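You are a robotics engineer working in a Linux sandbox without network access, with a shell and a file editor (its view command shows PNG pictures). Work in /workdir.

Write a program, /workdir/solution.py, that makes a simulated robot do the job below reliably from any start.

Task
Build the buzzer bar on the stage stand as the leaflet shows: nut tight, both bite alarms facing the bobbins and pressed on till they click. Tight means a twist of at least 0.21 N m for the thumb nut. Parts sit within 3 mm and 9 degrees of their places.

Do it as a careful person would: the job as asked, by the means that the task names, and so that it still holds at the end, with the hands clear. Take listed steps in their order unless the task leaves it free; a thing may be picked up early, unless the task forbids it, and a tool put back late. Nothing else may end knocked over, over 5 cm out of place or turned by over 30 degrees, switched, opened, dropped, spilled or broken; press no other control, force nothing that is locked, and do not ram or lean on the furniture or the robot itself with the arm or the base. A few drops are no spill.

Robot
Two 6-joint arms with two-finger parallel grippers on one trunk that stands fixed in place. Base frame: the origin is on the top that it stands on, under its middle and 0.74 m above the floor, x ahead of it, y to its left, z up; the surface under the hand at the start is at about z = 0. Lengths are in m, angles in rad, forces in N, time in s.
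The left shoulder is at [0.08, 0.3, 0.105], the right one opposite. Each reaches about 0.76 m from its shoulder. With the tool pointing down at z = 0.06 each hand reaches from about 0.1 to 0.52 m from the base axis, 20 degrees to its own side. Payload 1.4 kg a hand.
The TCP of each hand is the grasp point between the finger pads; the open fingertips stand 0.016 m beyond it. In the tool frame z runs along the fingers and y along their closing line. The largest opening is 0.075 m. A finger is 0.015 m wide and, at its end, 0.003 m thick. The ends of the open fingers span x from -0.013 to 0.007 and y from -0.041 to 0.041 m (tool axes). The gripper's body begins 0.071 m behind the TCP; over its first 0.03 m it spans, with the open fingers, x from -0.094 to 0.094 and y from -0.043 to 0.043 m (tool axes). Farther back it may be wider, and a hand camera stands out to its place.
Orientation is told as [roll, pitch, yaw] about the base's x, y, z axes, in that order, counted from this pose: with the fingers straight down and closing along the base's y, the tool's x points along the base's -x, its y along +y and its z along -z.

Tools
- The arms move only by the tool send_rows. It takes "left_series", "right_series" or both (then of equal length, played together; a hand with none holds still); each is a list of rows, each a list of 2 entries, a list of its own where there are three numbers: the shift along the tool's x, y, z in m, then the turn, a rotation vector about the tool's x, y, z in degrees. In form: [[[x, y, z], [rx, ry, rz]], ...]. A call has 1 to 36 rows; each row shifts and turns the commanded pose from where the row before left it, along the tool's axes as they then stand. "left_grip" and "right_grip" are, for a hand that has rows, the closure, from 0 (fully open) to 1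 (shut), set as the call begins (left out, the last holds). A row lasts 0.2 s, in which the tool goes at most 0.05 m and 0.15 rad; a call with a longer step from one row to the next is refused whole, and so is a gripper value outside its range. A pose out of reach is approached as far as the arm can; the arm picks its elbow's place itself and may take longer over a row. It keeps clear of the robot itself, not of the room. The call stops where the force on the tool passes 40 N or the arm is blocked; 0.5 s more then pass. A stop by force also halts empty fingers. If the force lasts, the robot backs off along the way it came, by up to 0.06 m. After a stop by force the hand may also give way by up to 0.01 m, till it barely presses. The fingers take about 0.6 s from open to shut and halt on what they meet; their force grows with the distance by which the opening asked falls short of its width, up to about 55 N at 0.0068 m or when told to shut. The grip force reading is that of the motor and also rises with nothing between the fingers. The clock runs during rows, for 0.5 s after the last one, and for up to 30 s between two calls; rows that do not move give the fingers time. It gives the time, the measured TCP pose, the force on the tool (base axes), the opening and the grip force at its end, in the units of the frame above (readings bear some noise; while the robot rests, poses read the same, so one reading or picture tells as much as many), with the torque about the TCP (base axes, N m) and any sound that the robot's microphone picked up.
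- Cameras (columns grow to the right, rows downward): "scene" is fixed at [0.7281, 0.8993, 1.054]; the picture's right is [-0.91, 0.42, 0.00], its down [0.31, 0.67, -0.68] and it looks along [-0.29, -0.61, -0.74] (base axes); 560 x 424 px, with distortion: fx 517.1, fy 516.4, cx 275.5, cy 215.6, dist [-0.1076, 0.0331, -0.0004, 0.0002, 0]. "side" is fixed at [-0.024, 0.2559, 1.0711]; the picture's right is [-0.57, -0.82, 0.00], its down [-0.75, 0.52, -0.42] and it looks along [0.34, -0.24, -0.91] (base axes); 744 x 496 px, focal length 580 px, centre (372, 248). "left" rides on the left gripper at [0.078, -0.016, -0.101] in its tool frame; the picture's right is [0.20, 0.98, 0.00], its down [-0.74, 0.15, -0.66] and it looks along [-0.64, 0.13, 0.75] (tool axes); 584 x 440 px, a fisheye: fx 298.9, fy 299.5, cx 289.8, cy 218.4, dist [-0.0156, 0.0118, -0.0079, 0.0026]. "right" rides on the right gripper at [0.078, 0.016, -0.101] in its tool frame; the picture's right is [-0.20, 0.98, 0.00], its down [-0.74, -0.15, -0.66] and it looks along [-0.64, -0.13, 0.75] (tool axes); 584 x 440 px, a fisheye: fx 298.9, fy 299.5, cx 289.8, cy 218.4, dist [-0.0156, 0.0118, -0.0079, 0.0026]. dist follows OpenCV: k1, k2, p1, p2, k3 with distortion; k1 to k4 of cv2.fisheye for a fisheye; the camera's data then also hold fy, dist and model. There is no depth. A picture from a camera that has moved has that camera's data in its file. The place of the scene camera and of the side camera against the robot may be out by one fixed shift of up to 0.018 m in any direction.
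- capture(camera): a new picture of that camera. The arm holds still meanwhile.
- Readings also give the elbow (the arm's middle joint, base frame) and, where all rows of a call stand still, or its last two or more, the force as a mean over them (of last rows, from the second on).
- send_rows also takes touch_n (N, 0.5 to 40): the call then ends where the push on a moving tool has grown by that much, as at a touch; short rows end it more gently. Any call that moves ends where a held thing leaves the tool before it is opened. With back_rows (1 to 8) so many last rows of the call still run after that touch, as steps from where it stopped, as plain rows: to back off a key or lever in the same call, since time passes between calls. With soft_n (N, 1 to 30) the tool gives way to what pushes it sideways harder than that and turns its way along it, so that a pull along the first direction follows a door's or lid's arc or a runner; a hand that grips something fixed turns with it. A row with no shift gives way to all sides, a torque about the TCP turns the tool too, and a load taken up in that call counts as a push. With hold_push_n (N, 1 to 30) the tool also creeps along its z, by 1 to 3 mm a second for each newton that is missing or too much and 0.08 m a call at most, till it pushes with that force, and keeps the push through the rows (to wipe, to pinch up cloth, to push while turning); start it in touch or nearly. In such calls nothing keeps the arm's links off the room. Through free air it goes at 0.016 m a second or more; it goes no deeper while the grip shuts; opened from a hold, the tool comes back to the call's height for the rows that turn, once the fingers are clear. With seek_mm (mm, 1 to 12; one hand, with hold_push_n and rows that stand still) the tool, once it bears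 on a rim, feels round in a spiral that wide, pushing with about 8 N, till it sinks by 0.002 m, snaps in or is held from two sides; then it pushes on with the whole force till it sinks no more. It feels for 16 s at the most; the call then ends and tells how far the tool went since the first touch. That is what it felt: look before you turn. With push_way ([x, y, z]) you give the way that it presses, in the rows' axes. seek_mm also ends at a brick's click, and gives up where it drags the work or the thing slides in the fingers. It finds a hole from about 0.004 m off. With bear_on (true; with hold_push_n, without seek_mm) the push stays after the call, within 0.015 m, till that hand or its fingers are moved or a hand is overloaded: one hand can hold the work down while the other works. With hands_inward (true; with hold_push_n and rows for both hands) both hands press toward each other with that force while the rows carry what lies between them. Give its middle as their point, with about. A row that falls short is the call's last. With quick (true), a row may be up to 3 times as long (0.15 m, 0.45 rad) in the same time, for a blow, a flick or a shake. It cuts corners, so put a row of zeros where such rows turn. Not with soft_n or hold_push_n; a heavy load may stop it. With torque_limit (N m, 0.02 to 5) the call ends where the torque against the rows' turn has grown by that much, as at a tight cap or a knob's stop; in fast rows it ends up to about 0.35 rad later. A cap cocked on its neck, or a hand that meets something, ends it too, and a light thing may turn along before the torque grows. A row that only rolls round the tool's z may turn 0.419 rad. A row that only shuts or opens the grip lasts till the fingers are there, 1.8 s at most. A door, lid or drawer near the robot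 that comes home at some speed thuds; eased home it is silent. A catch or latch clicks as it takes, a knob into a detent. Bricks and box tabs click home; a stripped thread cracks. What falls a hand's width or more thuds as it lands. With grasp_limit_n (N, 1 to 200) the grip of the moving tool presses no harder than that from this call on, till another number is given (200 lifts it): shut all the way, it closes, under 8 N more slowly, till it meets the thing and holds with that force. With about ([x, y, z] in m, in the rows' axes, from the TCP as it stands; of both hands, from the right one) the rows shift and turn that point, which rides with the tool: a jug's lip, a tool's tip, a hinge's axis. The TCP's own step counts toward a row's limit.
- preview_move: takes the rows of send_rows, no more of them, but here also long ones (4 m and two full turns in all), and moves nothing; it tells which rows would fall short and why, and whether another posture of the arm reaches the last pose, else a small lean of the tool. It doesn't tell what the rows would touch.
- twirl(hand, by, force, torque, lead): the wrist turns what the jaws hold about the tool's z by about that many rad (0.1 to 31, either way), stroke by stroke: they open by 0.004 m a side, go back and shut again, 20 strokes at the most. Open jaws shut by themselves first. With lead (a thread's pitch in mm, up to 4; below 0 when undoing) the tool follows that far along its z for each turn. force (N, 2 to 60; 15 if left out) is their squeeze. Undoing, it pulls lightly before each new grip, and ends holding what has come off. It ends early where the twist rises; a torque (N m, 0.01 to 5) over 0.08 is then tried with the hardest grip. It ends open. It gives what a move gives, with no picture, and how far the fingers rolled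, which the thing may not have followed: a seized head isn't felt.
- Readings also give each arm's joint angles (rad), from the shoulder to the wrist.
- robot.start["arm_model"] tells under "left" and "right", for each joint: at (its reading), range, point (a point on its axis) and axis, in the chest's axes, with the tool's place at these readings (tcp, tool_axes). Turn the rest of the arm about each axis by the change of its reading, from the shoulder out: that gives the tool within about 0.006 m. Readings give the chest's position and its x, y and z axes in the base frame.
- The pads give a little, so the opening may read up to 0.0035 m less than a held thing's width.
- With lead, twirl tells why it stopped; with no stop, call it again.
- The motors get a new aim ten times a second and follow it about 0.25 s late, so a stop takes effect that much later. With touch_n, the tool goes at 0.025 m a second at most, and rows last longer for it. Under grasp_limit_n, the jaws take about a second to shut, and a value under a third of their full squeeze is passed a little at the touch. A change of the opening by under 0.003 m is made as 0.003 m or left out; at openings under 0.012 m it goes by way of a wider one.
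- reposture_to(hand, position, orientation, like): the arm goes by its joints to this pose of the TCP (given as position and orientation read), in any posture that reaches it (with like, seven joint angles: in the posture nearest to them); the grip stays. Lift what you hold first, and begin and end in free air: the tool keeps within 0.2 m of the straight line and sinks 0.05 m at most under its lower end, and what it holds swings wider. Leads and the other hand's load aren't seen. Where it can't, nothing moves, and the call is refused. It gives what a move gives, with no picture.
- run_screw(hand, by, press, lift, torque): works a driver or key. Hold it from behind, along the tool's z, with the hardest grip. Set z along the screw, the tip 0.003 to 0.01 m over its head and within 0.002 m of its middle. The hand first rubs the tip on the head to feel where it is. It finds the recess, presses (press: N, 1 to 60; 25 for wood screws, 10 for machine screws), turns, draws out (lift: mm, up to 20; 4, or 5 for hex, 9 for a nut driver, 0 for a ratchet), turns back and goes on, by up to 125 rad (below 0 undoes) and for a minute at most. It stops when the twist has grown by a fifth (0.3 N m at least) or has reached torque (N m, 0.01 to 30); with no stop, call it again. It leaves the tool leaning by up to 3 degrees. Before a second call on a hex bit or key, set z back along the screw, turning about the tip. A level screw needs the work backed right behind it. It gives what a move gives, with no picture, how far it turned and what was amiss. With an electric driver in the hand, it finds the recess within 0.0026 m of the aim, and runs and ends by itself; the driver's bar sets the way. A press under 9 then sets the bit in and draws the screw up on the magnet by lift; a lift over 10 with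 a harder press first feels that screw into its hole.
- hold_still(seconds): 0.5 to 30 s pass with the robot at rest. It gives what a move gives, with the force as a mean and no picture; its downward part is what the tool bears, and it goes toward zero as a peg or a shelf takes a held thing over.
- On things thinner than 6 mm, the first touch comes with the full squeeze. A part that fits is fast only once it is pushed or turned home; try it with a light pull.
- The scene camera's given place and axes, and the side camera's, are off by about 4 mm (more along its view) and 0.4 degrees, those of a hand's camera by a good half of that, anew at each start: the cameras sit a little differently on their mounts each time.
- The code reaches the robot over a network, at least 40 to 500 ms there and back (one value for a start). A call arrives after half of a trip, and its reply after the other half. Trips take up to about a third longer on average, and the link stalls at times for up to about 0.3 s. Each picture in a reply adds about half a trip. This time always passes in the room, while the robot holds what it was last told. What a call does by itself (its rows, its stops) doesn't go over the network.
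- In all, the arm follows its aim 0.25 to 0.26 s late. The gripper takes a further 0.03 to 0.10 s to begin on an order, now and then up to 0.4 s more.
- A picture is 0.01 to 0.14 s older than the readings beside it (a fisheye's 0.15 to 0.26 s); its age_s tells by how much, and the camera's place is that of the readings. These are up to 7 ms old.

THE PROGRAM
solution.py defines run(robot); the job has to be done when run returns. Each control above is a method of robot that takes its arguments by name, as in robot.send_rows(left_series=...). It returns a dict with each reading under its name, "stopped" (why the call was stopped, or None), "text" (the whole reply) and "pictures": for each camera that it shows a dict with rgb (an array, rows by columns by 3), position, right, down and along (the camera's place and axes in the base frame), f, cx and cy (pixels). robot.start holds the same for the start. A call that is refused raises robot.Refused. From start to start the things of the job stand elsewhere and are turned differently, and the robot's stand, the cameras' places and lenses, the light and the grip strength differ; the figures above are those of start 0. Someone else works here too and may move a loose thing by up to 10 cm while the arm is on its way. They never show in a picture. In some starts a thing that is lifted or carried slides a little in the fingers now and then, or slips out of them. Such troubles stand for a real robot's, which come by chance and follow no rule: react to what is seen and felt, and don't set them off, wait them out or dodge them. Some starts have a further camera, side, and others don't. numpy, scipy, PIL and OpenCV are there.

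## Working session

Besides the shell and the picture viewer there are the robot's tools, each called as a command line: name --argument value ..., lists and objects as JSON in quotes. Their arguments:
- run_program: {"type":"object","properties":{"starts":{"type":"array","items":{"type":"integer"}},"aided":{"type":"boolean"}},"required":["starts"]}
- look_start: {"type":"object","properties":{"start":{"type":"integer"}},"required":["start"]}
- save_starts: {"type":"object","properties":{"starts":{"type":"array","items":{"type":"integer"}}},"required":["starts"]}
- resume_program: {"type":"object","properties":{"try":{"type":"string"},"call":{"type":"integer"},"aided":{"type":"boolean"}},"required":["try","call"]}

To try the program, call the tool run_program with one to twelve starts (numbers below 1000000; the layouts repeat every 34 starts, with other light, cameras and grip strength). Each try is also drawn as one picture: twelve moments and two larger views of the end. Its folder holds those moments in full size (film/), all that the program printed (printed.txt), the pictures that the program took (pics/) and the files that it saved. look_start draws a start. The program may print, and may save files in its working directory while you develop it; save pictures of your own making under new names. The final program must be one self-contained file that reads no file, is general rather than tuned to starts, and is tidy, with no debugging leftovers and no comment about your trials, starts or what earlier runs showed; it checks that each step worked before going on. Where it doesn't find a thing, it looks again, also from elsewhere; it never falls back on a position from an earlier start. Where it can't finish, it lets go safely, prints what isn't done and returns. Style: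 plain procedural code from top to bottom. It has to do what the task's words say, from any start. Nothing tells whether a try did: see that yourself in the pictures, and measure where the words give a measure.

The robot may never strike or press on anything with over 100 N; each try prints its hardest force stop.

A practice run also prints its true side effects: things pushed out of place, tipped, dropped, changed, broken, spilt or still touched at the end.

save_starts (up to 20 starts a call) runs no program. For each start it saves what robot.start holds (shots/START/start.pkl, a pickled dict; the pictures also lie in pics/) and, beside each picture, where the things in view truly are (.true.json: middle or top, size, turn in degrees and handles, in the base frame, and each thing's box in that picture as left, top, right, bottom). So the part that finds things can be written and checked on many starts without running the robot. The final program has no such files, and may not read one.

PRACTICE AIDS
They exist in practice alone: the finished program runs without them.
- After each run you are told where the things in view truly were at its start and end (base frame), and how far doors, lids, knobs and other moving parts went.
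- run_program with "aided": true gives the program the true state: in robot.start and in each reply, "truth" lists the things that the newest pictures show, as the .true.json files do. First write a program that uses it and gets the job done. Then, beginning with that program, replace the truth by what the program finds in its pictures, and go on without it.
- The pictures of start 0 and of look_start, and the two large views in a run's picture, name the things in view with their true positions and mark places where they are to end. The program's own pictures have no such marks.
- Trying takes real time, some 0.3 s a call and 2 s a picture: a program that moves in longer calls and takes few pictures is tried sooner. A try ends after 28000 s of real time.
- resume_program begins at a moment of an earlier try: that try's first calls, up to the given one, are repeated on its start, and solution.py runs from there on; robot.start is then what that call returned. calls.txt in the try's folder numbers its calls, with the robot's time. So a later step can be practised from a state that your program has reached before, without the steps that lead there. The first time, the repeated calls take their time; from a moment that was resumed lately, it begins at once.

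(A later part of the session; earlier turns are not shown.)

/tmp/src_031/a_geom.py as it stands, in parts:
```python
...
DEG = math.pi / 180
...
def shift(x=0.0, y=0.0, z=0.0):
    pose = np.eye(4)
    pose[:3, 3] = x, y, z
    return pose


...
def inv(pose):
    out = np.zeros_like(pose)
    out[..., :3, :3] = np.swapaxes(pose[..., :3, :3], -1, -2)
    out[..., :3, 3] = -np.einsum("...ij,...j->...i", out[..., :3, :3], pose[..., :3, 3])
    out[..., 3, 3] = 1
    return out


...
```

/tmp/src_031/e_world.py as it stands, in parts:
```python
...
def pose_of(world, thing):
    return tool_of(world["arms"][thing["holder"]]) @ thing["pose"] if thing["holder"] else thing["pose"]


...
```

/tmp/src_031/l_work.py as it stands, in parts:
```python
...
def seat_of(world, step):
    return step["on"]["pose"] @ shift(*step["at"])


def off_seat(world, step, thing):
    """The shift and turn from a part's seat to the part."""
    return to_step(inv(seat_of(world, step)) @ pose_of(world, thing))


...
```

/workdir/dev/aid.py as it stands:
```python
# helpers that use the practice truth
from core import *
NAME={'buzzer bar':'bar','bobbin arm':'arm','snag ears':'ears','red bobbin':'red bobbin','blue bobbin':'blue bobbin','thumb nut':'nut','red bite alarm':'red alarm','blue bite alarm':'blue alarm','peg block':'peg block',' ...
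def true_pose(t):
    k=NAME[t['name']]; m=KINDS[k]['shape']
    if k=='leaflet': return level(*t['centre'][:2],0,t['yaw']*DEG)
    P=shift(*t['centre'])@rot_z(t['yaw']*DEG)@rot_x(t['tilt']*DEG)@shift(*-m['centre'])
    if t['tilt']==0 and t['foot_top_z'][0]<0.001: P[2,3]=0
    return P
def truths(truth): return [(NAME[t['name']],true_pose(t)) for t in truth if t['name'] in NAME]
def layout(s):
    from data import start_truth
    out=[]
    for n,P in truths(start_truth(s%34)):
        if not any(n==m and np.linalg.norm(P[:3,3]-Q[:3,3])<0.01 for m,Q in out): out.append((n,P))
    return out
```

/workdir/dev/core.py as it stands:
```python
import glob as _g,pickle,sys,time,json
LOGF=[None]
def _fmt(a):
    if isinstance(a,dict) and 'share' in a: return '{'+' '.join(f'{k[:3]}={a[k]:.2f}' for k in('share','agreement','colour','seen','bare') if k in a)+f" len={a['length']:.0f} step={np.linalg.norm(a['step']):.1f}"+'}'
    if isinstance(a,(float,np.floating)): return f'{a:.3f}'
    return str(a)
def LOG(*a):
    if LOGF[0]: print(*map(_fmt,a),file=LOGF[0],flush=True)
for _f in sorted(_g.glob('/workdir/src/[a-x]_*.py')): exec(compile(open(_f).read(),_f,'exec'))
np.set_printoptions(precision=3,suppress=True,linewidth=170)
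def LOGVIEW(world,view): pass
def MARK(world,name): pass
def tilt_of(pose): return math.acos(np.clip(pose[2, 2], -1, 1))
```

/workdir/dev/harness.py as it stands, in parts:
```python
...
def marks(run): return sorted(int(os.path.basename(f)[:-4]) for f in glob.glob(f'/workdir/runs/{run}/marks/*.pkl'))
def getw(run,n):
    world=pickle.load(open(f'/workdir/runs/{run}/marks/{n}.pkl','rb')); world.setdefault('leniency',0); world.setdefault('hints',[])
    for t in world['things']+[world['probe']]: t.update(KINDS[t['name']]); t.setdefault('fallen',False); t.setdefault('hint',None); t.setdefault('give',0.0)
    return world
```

```bash
cd /workdir; cat > dev/armest.py <<'E'
import sys; sys.path.insert(0,'/workdir/dev')
from harness import *
np.set_printoptions(precision=1,suppress=True)
for run in sys.argv[1:]:
    for n in marks(run):
        w=getw(run,n)
        for a in w['arms'].values():
            t=a['load']
            if t and 'bobbin' in t['name']:
                arms=[x for x in w['things'] if x['name']=='arm']
                P=pose_of(w,t); A=min(arms,key=lambda x:np.linalg.norm((x['pose']@shift(0,-0.058,0))[:3,3]-P[:3,3]))
                off=off_seat(w,A['seat'],A); al=[x for x in w['things'] if 'alarm' in x['name'] and x['name'][:3]==t['name'][:3]][0]
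                tip=(inv(seat_of(w,A['seat']))@A['pose']@shift(0,-0.058,0.027))[:3,3]-[0,-0.058,0.027]
                sd=np.sqrt(np.diag(w['cov'][A['at'],A['at']]))
                print(run,n,w['looks'],t['name'],'arm off',off[:3]*1e3,off[3:]/DEG,'tip',tip*1e3,'| alarm',off_seat(w,al['seat'],al)[:3]*1e3,off_seat(w,al['seat'],al)[3:]/DEG)
E
python3 dev/armest.py 031_start148 031_start149 031_start150 031_start151 031_start152 031_start153 031_start154 031_start155 031_start156 031_start177 031_start135 2>&1 | cut -c5-190
```

```text
start148 441 127 red bobbin arm off [ 0.2 -0.2  0.6] [-2.  -0.  -0.2] tip [-0.   0.8  2.6] | alarm [-0.1 -0.5  1. ] [0.1 0.5 1.1]
start148 472 136 blue bobbin arm off [-0.1 -0.6  3.3] [0.6 7.3 3.6] tip [ 6.9 -0.6  2.3] | alarm [ 0.2 -0.1  0.1] [-0.   0.   0.4]
start148 500 141 blue bobbin arm off [-0.9 -1.1  4.2] [ 2.  13.6  3.5] tip [ 8.7 -1.7  1. ] | alarm [ 0.  -0.8  0.3] [-0.1 -0.   0. ]
start148 523 146 blue bobbin arm off [-2.4 -0.3  4.1] [ 3.4 18.8 -1.3] tip [ 4.4 -1.9 -0.5] | alarm [ 0.1 -0.6  0.4] [-0.3 -0.   0.4]
start148 575 157 blue bobbin arm off [-1.2  0.7  3.5] [ 2.3 17.6  4.1] tip [10.7  0.1 -0.8] | alarm [ 0.  -0.4  0.7] [-0.1  0.2  0.8]
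start148 598 162 blue bobbin arm off [-1.7  0.2 -2.3] [ 1.6 13.6 -2.6] tip [ 1.8 -0.6 -4.4] | alarm [-0.  -0.6  0.3] [ 0.7 -0.   0.3]
start148 624 167 blue bobbin arm off [-1.4  0.2 -2. ] [ 1.  13.1 -2.1] tip [ 2.5 -0.3 -3.4] | alarm [-0.1 -0.7  0.1] [ 0.7 -0.5  0.7]
start148 667 180 blue bobbin arm off [-1.9  1.  -3.3] [-1.4 19.4 -5.6] tip [ 1.8  1.4 -2.5] | alarm [-0.  -0.6  0.5] [ 0.4 -0.6  0.5]
start148 690 185 blue bobbin arm off [-2.   0.9 -3. ] [-2.1 21.3 -5. ] tip [ 3.3  1.7 -1.9] | alarm [ 0.2 -0.3  0.6] [-0.1 -0.4  0.6]
start148 718 190 blue bobbin arm off [-2.4  0.7 -3. ] [-2.9 20.8 -3.6] tip [ 4.1  1.9 -1.3] | alarm [ 0.1 -0.5  1.3] [ 0.2  0.1 -0.1]
start148 846 230 blue bobbin arm off [-1.2  0.3  0.7] [ 0.7  9.3 -0.5] tip [ 2.6 -0.1 -0.3] | alarm [0.2 0.  1.2] [0.4 0.  0.3]
start148 869 235 blue bobbin arm off [-0.7  0.3  0.7] [1.1 7.3 0.7] tip [ 3.3 -0.2 -0.7] | alarm [0.1 0.3 1.3] [0.2 0.1 0.2]
start148 890 240 blue bobbin arm off [-0.6  0.2  0.9] [1.1 6.6 1. ] tip [ 3.4 -0.3 -0.4] | alarm [0.  0.3 1.4] [-0.1  0.1  0.2]
start148 932 250 blue bobbin arm off [-0.9  0.5  0.9] [0.3 5.6 0.1] tip [1.8 0.3 0.4] | alarm [0.  0.3 1.6] [0.5 0.1 0.5]
start148 954 255 blue bobbin arm off [-1.   0.3  0.9] [-0.2  5.4  0.1] tip [1.7 0.4 1. ] | alarm [0.  0.1 1.6] [1.1 0.  0.3]
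start148 994 265 blue bobbin arm off [-1.2  0.1  0.5] [-0.1  5.3  0.4] tip [1.6 0.1 0.4] | alarm [-0.1 -0.2  1.7] [1.  0.1 0.5]
start148 1017 270 blue bobbin arm off [-1.2  0.   0.4] [ 0.   5.1 -0.8] tip [0.3 0.  0.3] | alarm [-0.3 -0.3  2. ] [0.9 0.  0.1]
start148 1042 275 blue bobbin arm off [-1.1 -0.1  0.6] [ 0.4  4.7 -0.2] tip [ 0.9 -0.3  0.1] | alarm [-0.4 -0.5  2.2] [ 0.8 -0.3  0. ]
start149 420 121 red bobbin arm off [ 0.1 -0.2  0.1] [ 0.5 -0.3  0.3] tip [ 0.2 -0.5 -0.4] | alarm [-0.1 -0.3  0.4] [ 0.5 -0.1  0.4]
start149 448 130 blue bobbin arm off [-0.3 -0.4  0.2] [0.6 0.2 0.1] tip [-0.1 -0.6 -0.3] | alarm [-0.1 -0.6  0.4] [0.8 0.1 0.2]
start150 434 122 red bobbin arm off [-0.4  0.5  0. ] [-0.  -0.4 -0.3] tip [-0.9  0.5  0. ] | alarm [-0.2  0.1  0.2] [ 0.5 -0.  -1. ]
start150 464 131 blue bobbin arm off [-0.  -0.6  0.4] [-0.4  0.4  0.5] tip [ 0.7 -0.4  0.8] | alarm [ 0.  -0.1 -0.3] [ 0.2 -0.2  0.5]
start151 467 129 red bobbin arm off [-0.1  0.5 -0.9] [ 0.2 -1.2 -0.1] tip [-0.8  0.4 -1.1] | alarm [-0.3  0.2  0.1] [ 0.8 -0.2 -1.1]
start151 500 138 blue bobbin arm off [0.  0.2 0.3] [0.  0.1 0.9] tip [1.  0.2 0.3] | alarm [-0.4 -0.1  0.5] [ 0.2  0.1 -0.1]
start152 471 128 red bobbin arm off [-0.3  0.2  0.6] [ 0.3  0.1 -0.1] tip [-0.4  0.   0.3] | alarm [-0.   0.1  0.1] [ 0.1 -0.1  0.1]
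start152 509 138 blue bobbin arm off [0.2 0.4 0.2] [-0.2  0.4  0.1] tip [0.5 0.5 0.3] | alarm [-0.1  0.1  0.3] [-0.1  0.1 -0.7]
start152 528 145 blue bobbin arm off [0.7 0.7 0.6] [ 0.5  0.1 -0.1] tip [0.7 0.5 0.1] | alarm [-0.3  0.1  0.1] [-0.1  0.2 -0.8]
start153 449 128 red bobbin arm off [-0.2  0.3  0. ] [ 0.6  0.8 -0. ] tip [ 0.1  0.  -0.6] | alarm [-0.1 -0.3  0. ] [ 0.4  0.2 -0.2]
start153 497 143 blue bobbin arm off [ 0.3  0.2 -0.5] [0.  0.2 0.6] tip [ 1.   0.2 -0.5] | alarm [ 0.3 -0.  -0.3] [-0.2  0.2 -0. ]
start154 451 123 red bobbin arm off [0.1 0.1 0.2] [ 0.3 -0.2 -0.6] tip [-0.6 -0.1 -0.1] | alarm [-0.1 -0.1  0.5] [0.  0.1 0.9]
start154 483 132 blue bobbin arm off [ 0.  -0.2 -0.1] [-0.2  0.2 -0.3] tip [-0.2 -0.2  0.1] | alarm [ 0.1 -0.2  0.3] [-0.1 -0.1  0.4]
start155 430 125 red bobbin arm off [-0.1  0.6 -0.1] [0.2 0.2 0.1] tip [ 0.1  0.5 -0.3] | alarm [-0.1  0.2  0.1] [ 0.4  0.1 -0.6]
start155 464 134 blue bobbin arm off [0.  0.2 0.9] [ 0.1 -0.5  0.7] tip [0.5 0.1 0.8] | alarm [-0.4  0.1  0.8] [-0.1 -0.2 -0. ]
start156 501 143 red bobbin arm off [-0.1  0.7 -0.3] [ 0.1  0.5 -0.2] tip [-0.1  0.7 -0.4] | alarm [-0.1  0.4 -0. ] [ 0.3  0.  -0.1]
start156 533 152 blue bobbin arm off [ 0.4 -0.1  0.3] [-0.3  0.5 -0.1] tip [ 0.5 -0.   0.5] | alarm [ 0.1 -0.2  0.4] [ 0.1 -0.2 -0.4]
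start177 626 210 red bobbin arm off [ 0.  -0.1 -0.1] [ 0.1 -0.6 -0.1] tip [-0.3 -0.1 -0.2] | alarm [ 0.  -0.2 -0. ] [ 0.4  0.  -0.4]
start177 655 219 blue bobbin arm off [-0.2 -0.2 -0.3] [ 0.6  0.1 -0.2] tip [-0.3 -0.4 -0.9] | alarm [ 0.1 -0.3 -0.1] [ 0.3  0.  -0.7]
start135 541 152 red bobbin arm off [-0.4  0.1 -0.2] [ 0.  -0.4 -0. ] tip [-0.6  0.1 -0.2] | alarm [ 0.2 -0.  -0.2] [ 0.2 -0.4 -1.1]
start135 571 162 blue bobbin arm off [-0.7  0.1  0.5] [ 0.3 -1.9  0.3] tip [-1.3 -0.1  0.2] | alarm [-0.  -0.2  0.5] [0.7 0.  0.8]
```

```bash
cd /workdir; cat src/j_grips.py
```

```text
# ---------------------------------------------------------------- ways to hold the things

def grips(point, width, yaws, pitches, effort, seats=True, depth=3, askew=((0, 0),), most=math.pi):
    """Tool poses in a thing's frame that pinch it at a point (mm), from above or pitched about the closing line,
    which lies along y at yaw 0. The point lies at a depth past the TCP, or as deep as the table lets it.
    Askew grips are off the square by turns about the tool's x and z. Grips that don't seat, or that are pitched
    by more than the most, only bring a thing nearer."""
    found = []
    for yaw, pitch, (lean, twist) in itertools.product(*(np.array(angles) * DEG for angles in (yaws, pitches, askew))):
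        sin, cos = math.sin(pitch), math.cos(pitch)
        low = 16 - (point[2] - 1.2 - 5.3 * abs(sin)) / cos if cos > 0.3 else 0
        pad = shift(-5 * sin * MM * (low > depth), 0, -max(low, depth) * MM)
        found.append(dict(pose=level(*np.array(point) * MM, yaw) @ rot_y(-pitch) @ DOWN @ rot_x(lean) @ rot_z(twist) @ pad,
                          width=width * MM * (1 + 0.4 * math.hypot(lean, twist)), seats=seats and abs(pitch) < most, askew=math.hypot(lean, twist),
                          effort=effort + (1.0 if low > depth else 0.6) * sin ** 2 + 6 * math.hypot(lean, twist)))
    return found


def toppled_grips(name, tilt, point, width, askew=((0, 0),)):
    """Grips across a thing that lies tilted (degrees about x, then y), at a point in its own frame."""
    rest = lying(KINDS[name]["shape"], *tilt)
    found = grips(carry(rest, [np.array(point) * MM])[0] / MM, width, (90, 270), range(-60, 61, 15), 1.0, False, 7, askew)
    return [dict(grip, pose=inv(rest) @ grip["pose"]) for grip in found]


def all_grips():
    leaning, steep, round_about, across = range(-45, 46, 5), range(-114, 115, 6), range(-140, 141, 7), (90, 270)
    bar = grips((0, 0, 6.4), 28.6, (0, 180), leaning, 0)
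    for s in (-1, 1):
        bar += grips((85 * s, -30, 30), 9.8, across, leaning[::2], 1.5, False)
        bar += grips((40 * s, -12.4, 6.4), 12.8, (-27.7 * s, 180 - 27.7 * s), leaning[::2], 0.5, False)
    arm = grips((0, 0, 3.4), 25.6, across, leaning, 0) + grips((0, -30, 3.4), 9.4, across, leaning[::2], 0.5, False)
    arm += grips((0, -58, 3.4), 18.8, [y + a for y in across for a in (-45, -22, 0, 22, 45)], leaning[::2], 0.8, False)
    arm += [grip for x in (-13, 13) for grip in grips((x, 0, 3.4), 25.6, (0, 180), leaning[::2], 2.0, False)]
    for s in (-1, 1):
        for point, width in (((-7 * s, 0, 3.8), 7.3), ((0, -23, 3.5), 5.4), ((0, -38, 3.5), 5.4)):
            arm += toppled_grips("arm", (0, 90 * s), point, width, [(0, 0), (20, 0), (-20, 0)])
    arm += toppled_grips("arm", (-164, 0), (0, -27, 3.5), 9.4) + toppled_grips("arm", (-164, 0), (0, -58, 4), 18.6)
    ears = [grip for z in (40, 65, 90) for grip in grips((0, 24, z), 41.2, across, range(-56, 57, 7), z / 200)]
    for s in (-1, 1):
        ears += grips((18 * s, 24, 80), 5.2, (0, 180), range(-56, 57, 14), 1.5, False)
        ears += [grip for z in (45, 85) for grip in grips((18 * s, 24, z), 5.2, (0, 180), steep, 2.5, False, 9)]
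    ears += [grip for z in (25, 65, 88) for grip in grips((0, 24, z), 41.2, across, steep, 1.5, False, 12)]
    ears += grips((0, -2, 3.4), 25.4, across, steep, 1.5, False, 10) + grips((0, 21, 3.4), 47, across, steep, 1.5, False, 10)
    alarm = [grip for z in (28, 40, 52) for grip in grips((0, 0, z), 41.4, across, round_about, abs(z - 40) / 100, most=1.0)]
    alarm += [grip for z in (24, 40, 56) for grip in grips((0, 6, z), 41.4, across, round_about[::2], 0.5, False, 10)]
    alarm += grips((0, 2, 7), 21.4, across, round_about[::2], 1.2, False, 10)
    alarm += grips((0, 5, 40), 41.4, across, range(-135, 136, 15), 0.3, False, 10,
                   [(a * k, b * k) for a in (-12, 0, 12) for b in (-12, 0, 12) for k in (1, 1.8) if a or b])
    alarm += grips((0, 0, 26), 27.4, (0, 180), round_about, 1.5, False, 8) + grips((0, 0, 57), 27.4, (0, 180), round_about, 2.0, False, 10)
    bobbin = grips((0, 0, 17), 19.2, (0,), round_about, 0) + grips((0, 0, 15), 19.2, (0,), range(-90, 91, 4), 0.5, depth=11)
    nut = grips((0, 0, 6.5), 29.4, (0,), leaning, 0) + toppled_grips("nut", (0, 90), (-6, 0, 5.9), 11.4)
    return {"bar": bar, "arm": arm, "ears": ears, "nut": nut,
            "red alarm": alarm, "blue alarm": alarm, "red bobbin": bobbin, "blue bobbin": bobbin}


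GRIPS = all_grips()
STAND_OFF = 0.04
LIFT = 0.02
REGRIP = 1.2
SITE = model([block("table", -125, 125, -115, 45, 0, 100, edges=False)])
SLACKS = (0.022, 0.014, 0.009)


def loose_parts(world):
    return [thing for thing in world["things"] if thing["name"] in GRIPS and not thing["seat"] and not thing["holder"]]


def rests_for(world, thing):
    """The ways in which a thing may be put down. One that has fallen over may be left lying for a while."""
    rest = rest_of(thing, pose_of(world, thing))[0]
    return [thing["rests"][k] for k in (*range(thing["steady"]), *({rest, thing["usual"]} if rest >= thing["usual"] else ()))]


def backed(tools, distance):
    """Tool poses drawn back from a grip, along the fingers and, unless one of them is under the other, as much upward."""
    out = tools.copy()
    out[..., :3, 3] += distance * unit(UP * np.clip(1.5 - 2 * np.abs(tools[..., 2, 1:2]), 0, 1) - tools[..., :3, 2])
    return out


def lifted(poses, height):
    return shift(0, 0, height) @ poses


def strains(arm, thing, choice, poses, rise):
    """How hard it is for an arm to hold a thing, to lift it by so much and to draw back empty:
    for each of some poses that differ only in place and yaw, for each of their twins, and for each of a choice of grips."""
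    tools = twins(thing, poses)[:, :, None] @ np.array([grip["pose"] for grip in choice])
    first, costs = tools[0].reshape(-1, 4, 4), np.full(tools.shape[:3], np.inf)
    lowest = np.min([heights(FINGERS[1], first), heights(PALMS[arm["hand"]], first) - 0.008], axis=0)
    open_to = np.broadcast_to((lowest > -0.001).reshape(tools.shape[1:3]), costs.shape)
    tools = tools[open_to]
    margin = np.min([joints_to(arm, at)[1] for at in (tools, backed(tools, STAND_OFF), lifted(tools, rise))], axis=0)
    costs[open_to] = np.where(margin > 0.05, 0.03 / np.maximum(margin - 0.02, 0.01), np.inf)
    return costs


def elbow_room(arm, others, thing, pose, grip, rise):
    """The room round a hand that takes or leaves a thing at a pose, and the opening that leaves the most.
    What lies just under the fingertips only has to stay untouched."""
    tool = pose @ grip["pose"]
    around = others if thing["holder"] else joined(others, hulls([(thing["shape"], lifted(pose, 0.005), -0.005)]))
    empty = joints_to(arm, np.array([tool] + [backed(lifted(tool, 0.005), d) for d in np.linspace(0, STAND_OFF, 4)]))[0]
    full = joints_to(arm, np.array([tool, lifted(tool, 0.005), lifted(tool, rise / 2), lifted(tool, rise)]))[0]

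    def least(q, scene, opening):
        spare = room(arm, q, scene, opening, floor=np.r_[0.001, [FAR] * (len(q) - 1)])
        return spare[1:].min() if spare[0] > (-0.002 if thing["holder"] else 0.0003) else -1

    best = (-1, OPEN)
    for slack in SLACKS:
        if slack / 2 + 0.004 > best[0]:
            best = max(best, (min(least(empty, around, grip["width"] + slack), slack / 2 + 0.004), grip["width"] + slack))
    return best[0] > 0 and min(best[0], least(full, others, grip["width"])), best[1]


def setbacks(arm, thing, tools):
    """A cost for tool poses like those in which an arm has failed with a thing."""
    costs = np.zeros(len(tools))
    for hand, failed in thing["failures"]:
        between = inv(failed) @ tools
        alike = (np.linalg.norm(between[:, :3, 3], axis=1) < 0.03) & (np.trace(between, axis1=1, axis2=2) > 3.85)
        costs += 0.7 * alike * (hand == arm["hand"])
    return costs


def holds(world, thing, pose, rise, seating=False, more=()):
    """For each arm and grip, or for those that hold it now, the best way to hold a thing at a pose or at one of its twins."""
    found, arms, choice = [], list(world["arms"].values()), GRIPS[thing["name"]]
    if thing["holder"]:
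        arms = [world["arms"][thing["holder"]]]
        choice = [dict(arms[0]["grip"], pose=inv(thing["pose"]), effort=0)]
    for arm in arms:
        others = scene_for(world, arm, [thing], other_arm=False, more=more)
        others["pads"] -= thing["give"]
        for grip, costs in zip(choice, strains(arm, thing, choice, pose[None], rise)[0].T):
            costs = costs + setbacks(arm, thing, twins(thing, pose) @ grip["pose"])
            best = dict(cost=np.inf, arm=arm, grip=grip)
            for k in np.argsort(costs)[:12]:
                if costs[k] < best["cost"] - 0.25 and (grip["seats"] or not seating):
                    spare, opening = elbow_room(arm, others, thing, twins(thing, pose)[k], grip, rise)
                    cost = costs[k] + 0.002 / (spare - 0.001) - 0.14 if spare > 0.002 else np.inf
                    if cost < best["cost"]:
                        best.update(cost=cost, pose=twins(thing, pose)[k], opening=opening)
            found.append(best)
    return found


def costs_of(found):
    return np.array([hold["cost"] + hold["grip"]["effort"] / 2 for hold in found])


def free_places(world, thing, rest):
    """Random poses in which a thing would rest like this on the table near the stand, as clear of all else as can be had."""
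    rng, stand = world["rng"], named(world, "stand")[0]["pose"]
    count = 1500 if thing["turns"] == 1 else 300 if rest[2, 2] > 0.9 else 600
    poses = rot_z(rng.uniform(-math.pi, math.pi, count))
    spots = np.c_[rng.uniform(-0.4, 0.4, count), rng.uniform(-0.3, 0.12, count), np.zeros(count)]
    poses[:, :2, 3] = carry(stand, spots)[:, :2]
    poses = poses[(poses[:, 0, 3] > 0.1) & (np.abs(poses[:, 1, 3]) < 0.42)] @ rest
    hemmed = [(other["shape"], other["pose"], 0.08) for other in loose_parts(world) if other["give"] and other is not thing]
    spare = gaps(thing["shape"], poses, scene_for(world, world["arms"]["left"], [thing], False, [(SITE, stand, 0.0)] + hemmed))
    return poses[spare >= min(0.03, np.percentile(spare, 94))]


def strains_at(world, thing, places):
    """For each of some arrays of poses on the table, all in one: how hard each arm finds each grip."""
    arms, choice = world["arms"].values(), GRIPS[thing["name"]]
    costs = np.vstack([np.hstack([strains(arm, thing, choice, poses, LIFT).min(1) for arm in arms]) for poses in places])
    return costs + [grip["effort"] / 2 for _ in arms for grip in choice]


def plan_righting(world, thing, takes):
    """A move that leaves a flat part, which lies on its side or back, rolled so far that it tips to the next better way of lying.
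    That takes a square grip; with any other the part is left as it lies, in the open."""
    square = np.where([take["grip"]["askew"] for take in takes], np.inf, costs_of(takes))
    choices = [([lying(thing["shape"], 0, s * roll) for s in (-1, 1)], square) for roll in (25, 35, 45, 110, 125)
               if math.cos(roll * DEG) > thing["pose"][2, 2] + 0.3 and square.min() < np.inf]
    for rests, before in choices + [([thing["rests"][rest_of(thing, thing["pose"])[0]]], costs_of(takes))]:
        places = [lifted(free_places(world, thing, rest), 0.007) for rest in rests]
        for place in np.vstack(places)[np.argsort((strains_at(world, thing, places) + before).min(1))[:5]]:
            drops = holds(world, thing, place, LIFT)
            costs = before + costs_of(drops)
            if costs.min() < np.inf:
                return takes[costs.argmin()], drops[costs.argmin()], False
    return None


def plan_rake(world, thing, count=8000):
    """The arm, and the ends of a stroke along the table, by which its shut fingers push a thing farthest into the open,
    without pushing it out of easy reach."""
    rng, shape, pose, offers = world["rng"], thing["shape"], thing["pose"], []
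    lanes = shift(*carry(pose, [shape["centre"]])[0, :2]) @ rot_z(rng.uniform(-math.pi, math.pi, count))
    leans = rot_z(rng.uniform(-math.pi, math.pi, count)) @ rot_y(rng.uniform(0, 1.35, count))
    tools = lanes @ leans @ rot_z(rng.uniform(-math.pi, math.pi, count)) @ DOWN @ shift(0, 0, -0.016)
    tools[:, 2, 3] += 0.002 - np.minimum(heights(FINGERS[1], tools), heights(FINGERS[-1], tools))
    behind, ahead = rng.uniform(0.015, shape["size"] + 0.02, count), rng.uniform(0.03, 0.08, count)
    strokes, slid = np.repeat(tools[:, None], 6, 1), np.tile(pose, (count, 6, 1, 1))
    strokes[..., :3, 3] += np.linspace(-behind, ahead, 6).T[..., None] * lanes[:, None, :3, 0]
    slid[..., :3, 3] += np.linspace(0.008, ahead + 0.015, 6).T[..., None] * lanes[:, None, :3, 0]
    strokes = np.concatenate([backed(strokes[:, :1], STAND_OFF), strokes, backed(strokes[:, -1:], STAND_OFF)], 1)
    reach = reach_to(carry(slid, [shape["centre"]])[..., 0, :])
    fair = (leans[:, 0, 2] < 0.45) & (reach[:, -1] < np.maximum(reach[:, 0], 0.5))
    for arm in world["arms"].values():
        q, margin = joints_to(arm, strokes)
        others = scene_for(world, arm, [thing], False)
        others["pads"] -= thing["give"] / 2
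        some = np.flatnonzero((margin.min(1) > 0.08) & fair)
        some = some[gaps(shape, slid[some].reshape(-1, 4, 4), others).reshape(-1, 6).min(1) > 0]
        some = some[room(arm, q[some, :2].reshape(-1, 6), hulls([(shape, pose, 0.0)]), 0.0).reshape(-1, 2).min(1) > 0.002]
        spare = room(arm, q[some].reshape(-1, 6), others, 0.0, floor=FAR).reshape(-1, 8).min(1)
        site = joined(others, hulls([(SITE, named(world, "stand")[0]["pose"], 0.0)]))
        worth = gaps(shape, slid[some, -1], site) + 5 * np.minimum(spare, 0.008)
        offers += [(w, arm, strokes[k, 1], strokes[k, -2]) for w, k in zip(worth[spare > 0.001], some[spare > 0.001])]
    return max(offers, key=lambda offer: offer[0])[1:] if offers else None


def plan_for(world, thing, goal, rise, aside=False):
    """The next move on a thing's way to its seat: straight there, or to a place where it can be gripped anew.
    Gives how to take it, how to leave it, and whether that is at the seat."""
    takes, leaves = holds(world, thing, thing["pose"], LIFT), holds(world, thing, goal, rise, True)
    before, after = costs_of(takes), costs_of(leaves)
    if before.min() == np.inf:
        return None
    if aside:
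        after = np.minimum(after, 5)
    if thing["name"] in ("arm", "nut") and thing["pose"][2, 2] < 0.5:
        return plan_righting(world, thing, takes)
    k = np.argmin(before + after)
    bound = np.inf if aside else before[k] + after[k]
    best = (takes[k], leaves[k], True) if bound < np.inf else None
    if bound < REGRIP + 0.8:
        return best
    places = [free_places(world, thing, rest) for rest in rests_for(world, thing)]
    there, holding = strains_at(world, thing, places), after
    for _ in range(3):
        onward = (there + holding).min(1) + REGRIP
        holding = np.minimum(after, (there + onward[:, None]).min(0))
    totals, places = (there + before).min(1) + onward, np.vstack(places)
    for p in np.argsort(totals)[:8]:
        if totals[p] < bound - 0.3:
            drops = holds(world, thing, places[p], LIFT)
            first, second = before + costs_of(drops), holding + costs_of(drops)
            k = np.argmin(first)
            if first[k] + second.min() + REGRIP < bound:
                bound, best = first[k] + second.min() + REGRIP, (takes[k], drops[k], False)
    return best
```

```bash
cd /workdir; grep -nE "^(PICK|PUT|FIT|LOST|FLIP|ASKEW|no plan|RAKE|HEARD|pick: not|MARK step|HALT|SEATED.*False)" runs/031_start177/log.txt | cut -c1-150; cat dev/ed.py dev/dry.py
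```

```text
217:MARK step bar 52 158.000 look 27
219:PICK bar left 0.123 0.051 0.000 [ 0.001  0.     0.018 -0.    -3.054 -0.   ] [0.315 0.339 0.018]
250:FIT bar 0.658
322:MARK step nut 84 213.800 look 36
324:PICK nut left 0.072 0.051 0.000 [-0.003  0.     0.019  0.     2.705  0.   ] [ 0.431 -0.08   0.019]
346:FIT nut 0.277
468:HALT stopped in row 8 (left hand): the torque grew by the amount asked; the commanded pose is now the measured one [] [6.1, -4.3, 3.3]
500:MARK step arm 166 469.300 look 50
501:PICK arm left 0.734 0.028 0.000 [ 0.004 -0.048  0.019  2.125  1.433 -0.88 ] [0.303 0.425 0.024]
507:pick: not there [ 0.  0. -0.  0.  0.  0.]
565:PICK arm left 0.916 0.048 0.000 [ 0.023 -0.     0.019 -2.902  0.     1.202] [0.086 0.52  0.04 ]
570:pick: not there [-0.011 -0.001 -0.001  0.02   0.267 -0.012]
571:PICK arm left 0.150 0.029 0.000 [ 0.014  0.002  0.004  1.322 -1.014 -1.014] [0.092 0.52  0.027]
581:LOST arm
747:PICK arm left 0.443 0.030 0.349 [ 0.014  0.     0.006  1.462 -1.462 -1.023] [0.031 0.451 0.028]
753:pick: not there [ 0.  0. -0. -0.  0. -0.]
786:PICK arm left 1.164 0.022 0.349 [ 0.013  0.002  0.006  1.603 -1.23  -0.861] [0.019 0.442 0.034]
793:pick: not there [ 0.003  0.008  0.001  0.157 -0.032  0.043]
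794:PICK arm left 0.456 0.021 0.000 [ 0.013  0.003  0.004  1.412 -0.815 -0.815] [0.017 0.445 0.027]
798:HALT None ["row 4 (row 4: the arm would meet the robot's body; short by 0.006 m and 0.017 rad)"] [-0.5, 0.2, 1.3]
799:LOST arm
911:PICK arm right 0.173 0.018 0.000 [-0.    -0.035  0.019 -1.98   1.98   0.439] [0.119 0.18  0.019]
921:PUT arm [0.216 0.209 0.   ]
944:PICK arm left 0.096 0.048 0.000 [-0.    -0.003  0.018 -2.082  2.082  0.274] [0.214 0.214 0.018]
970:FIT arm 0.321
1053:MARK step arm 369 1109.600 look 137
1055:PICK arm right 0.202 0.040 0.000 [ 0.     0.006  0.019  1.927  1.927 -0.516] [0.523 0.044 0.02 ]
1090:FIT arm 0.498
1149:FIT arm 0.347
1209:MARK step ears 424 1194.300 look 151
1211:PICK ears left 0.143 0.063 0.000 [-0.     0.022  0.042 -1.714  1.714  0.781] [0.436 0.031 0.042]
1242:FIT ears 0.055
1320:MARK step ears 453 1249.900 look 160
1322:PICK ears right 0.128 0.063 0.000 [ 0.     0.024  0.068  2.221 -2.221 -0.   ] [ 0.285 -0.26   0.068]
1359:PUT ears [ 0.201 -0.03   0.   ]
1380:PICK ears left 0.054 0.063 0.000 [-0.     0.023  0.068 -1.948  1.948  0.486] [ 0.221 -0.042  0.068]
1420:FIT ears 0.086
1510:MARK step red alarm 502 1345.800 look 174
1512:PICK red alarm left 0.592 0.070 0.377 [-0.004  0.01   0.048  2.145 -1.937  0.936] [0.628 0.214 0.027]
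1534:PUT red alarm [0.316 0.416 0.   ]
1542:PICK red alarm left 0.267 0.063 0.000 [-0.    -0.002  0.042 -1.872  1.872  0.59 ] [0.318 0.412 0.043]
1552:FIT red alarm 0.105
1636:HEARD 552 snap
1649:MARK step blue alarm 556 1463.900 look 189
1651:PICK blue alarm right 0.143 0.055 0.000 [ 0.     0.002  0.042  1.631  1.631 -0.867] [ 0.032 -0.105  0.021]
1666:PUT blue alarm [ 0.278 -0.071  0.   ]
1697:PICK blue alarm left 0.092 0.063 0.000 [-0.    -0.001  0.055 -1.948  1.948  0.486] [ 0.275 -0.068  0.055]
1714:FIT blue alarm 0.339
1792:HEARD 602 snap
1806:MARK step red bobbin 606 1566.600 look 203
1808:PICK red bobbin left 0.103 0.041 0.000 [-0.002  0.     0.019  0.     2.531  0.   ] [0.661 0.404 0.019]
1821:FIT red bobbin 0.282
1909:MARK step blue bobbin 636 1619.800 look 212
1911:PICK blue bobbin left 0.098 0.033 0.000 [-0.001  0.     0.02   0.     2.653  0.   ] [0.44  0.272 0.02 ]
1949:FIT blue bobbin 0.304
2019:SEATED bar False [-0.115 -0.006  0.382] [-0.201  0.103 -0.86 ]
2032:SEATED arm False [-0.146 -0.066 -0.257] [ 0.686  0.089 -0.244]
import re
def sub(f,a,b):
    f='/workdir/src/'+f.removesuffix('.py')+'.py'; s=open(f).read(); assert s.count(a)==1,(f,a[:60],s.count(a)); open(f,'w').write(s.replace(a,b))
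def fn(f,name,text):
    "replace (or with text='' delete) a top-level function"
    f='/workdir/src/'+f.removesuffix('.py')+'.py'; s=open(f).read()
    m=re.search(r'^def '+name+r'\(.*?(?=^\n\n\S|\Z)',s,re.S|re.M); assert m,(f,name)
    open(f,'w').write(s[:m.start()]+text.lstrip('\n')+s[m.end():] if text else s[:m.start()]+s[m.end():].lstrip('\n'))
# offline smoke test of the motion logic with the kinematic robot and a true world
from plan1 import *
import core
def nolook(world,arm):
    world['looks']+=1
    for t in world['things']:
        if t['sure']: t['last']=world['looks']; t['sights']=5
core.look=nolook
class F2(Fake):
    def send_rows(s,**k):
        r=super().send_rows(**k)
        for h in HANDS:
            r[h+'_ft_torque']=np.array([0,0,0.6]); r[h+'_finger_force']=0
            if s.open[h]<0.001: r[h+'_grip_width']=s.width
        r['heard']='snap'
        if 'torque_limit' in k: r['stopped']='torque'
        return r
pk=core.pick_up
def pick(world,thing,hold):
    world['robot'].width=hold['grip']['width']; return pk(world,thing,hold)
core.pick_up=pick
tg=core.tighten
def tight(world,step):
    world['robot'].width=0.03; tg(world,step); step['part']['pose']=seat_of(world,step); return True
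core.tighten=tight
def dump(world,tag,more=None): pickle.dump((dict(world,robot=None,things=[{k:v for k,v in t.items() if not isinstance(k,tuple)} for t in world['things']]) if 0 else world,more),open(f'/tmp/{tag}{world["n"]}.pkl','wb'))
rt=core.route
def rt2(world,arm,goal,scene,opening):
    r=rt(world,arm,goal,scene,opening)
    if r is None:
        world.setdefault('stuck',[]).append(0); len(world['stuck'])==1 and dump(world,'route',(arm['hand'],goal,opening))
        LOG('noroute',arm['q'],goal,room(arm,np.array([arm['q'],goal]),scene,opening,load_of(arm)),partner(world,arm)['q'])
    return r
core.route=rt2
def dry(s):
    world=true_world(s)
    if not world: return f'{s} no pegs'
    if any(not t['sure'] for t in world['things']): 
        for t in world['things']:
            if not t['sure']: t['skip']=True
    world['robot']=F2(s); world['n']=s; t0=time.time(); LOGF[0]=open(f'/tmp/dry{s}.txt','w')
    for t in world['things']: t['sights']=5
    for arm in world['arms'].values(): rise(world,arm)
    steps=assign_parts(world); clear_site(world,steps); bad=[]
    for k,st in enumerate(steps):
        if st['part'].get('skip'): st['part'].update(sure=True); note_seated(world,st,0.1); continue
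        if not do_step(world,st,steps): bad.append(k); dump(world,'fail',(steps,k)); break
    L=open(f'/tmp/dry{s}.txt').read(); W=[float(l.split()[1]) for l in L.split('\n') if l.startswith('watch')]
    return f"{s} {time.time()-t0:.0f}s rows {world['robot'].rows} picks {L.count('PICK')} noroute {L.count('t None')} noplan {L.count('no plan')} failed {bad} watch {np.round(W,2)}"
if __name__=='__main__':
    from multiprocessing import Pool
    for r in Pool(int(__import__("os").environ.get("NP",2))).imap(dry,map(int,sys.argv[1:])): print(r,flush=True)
```

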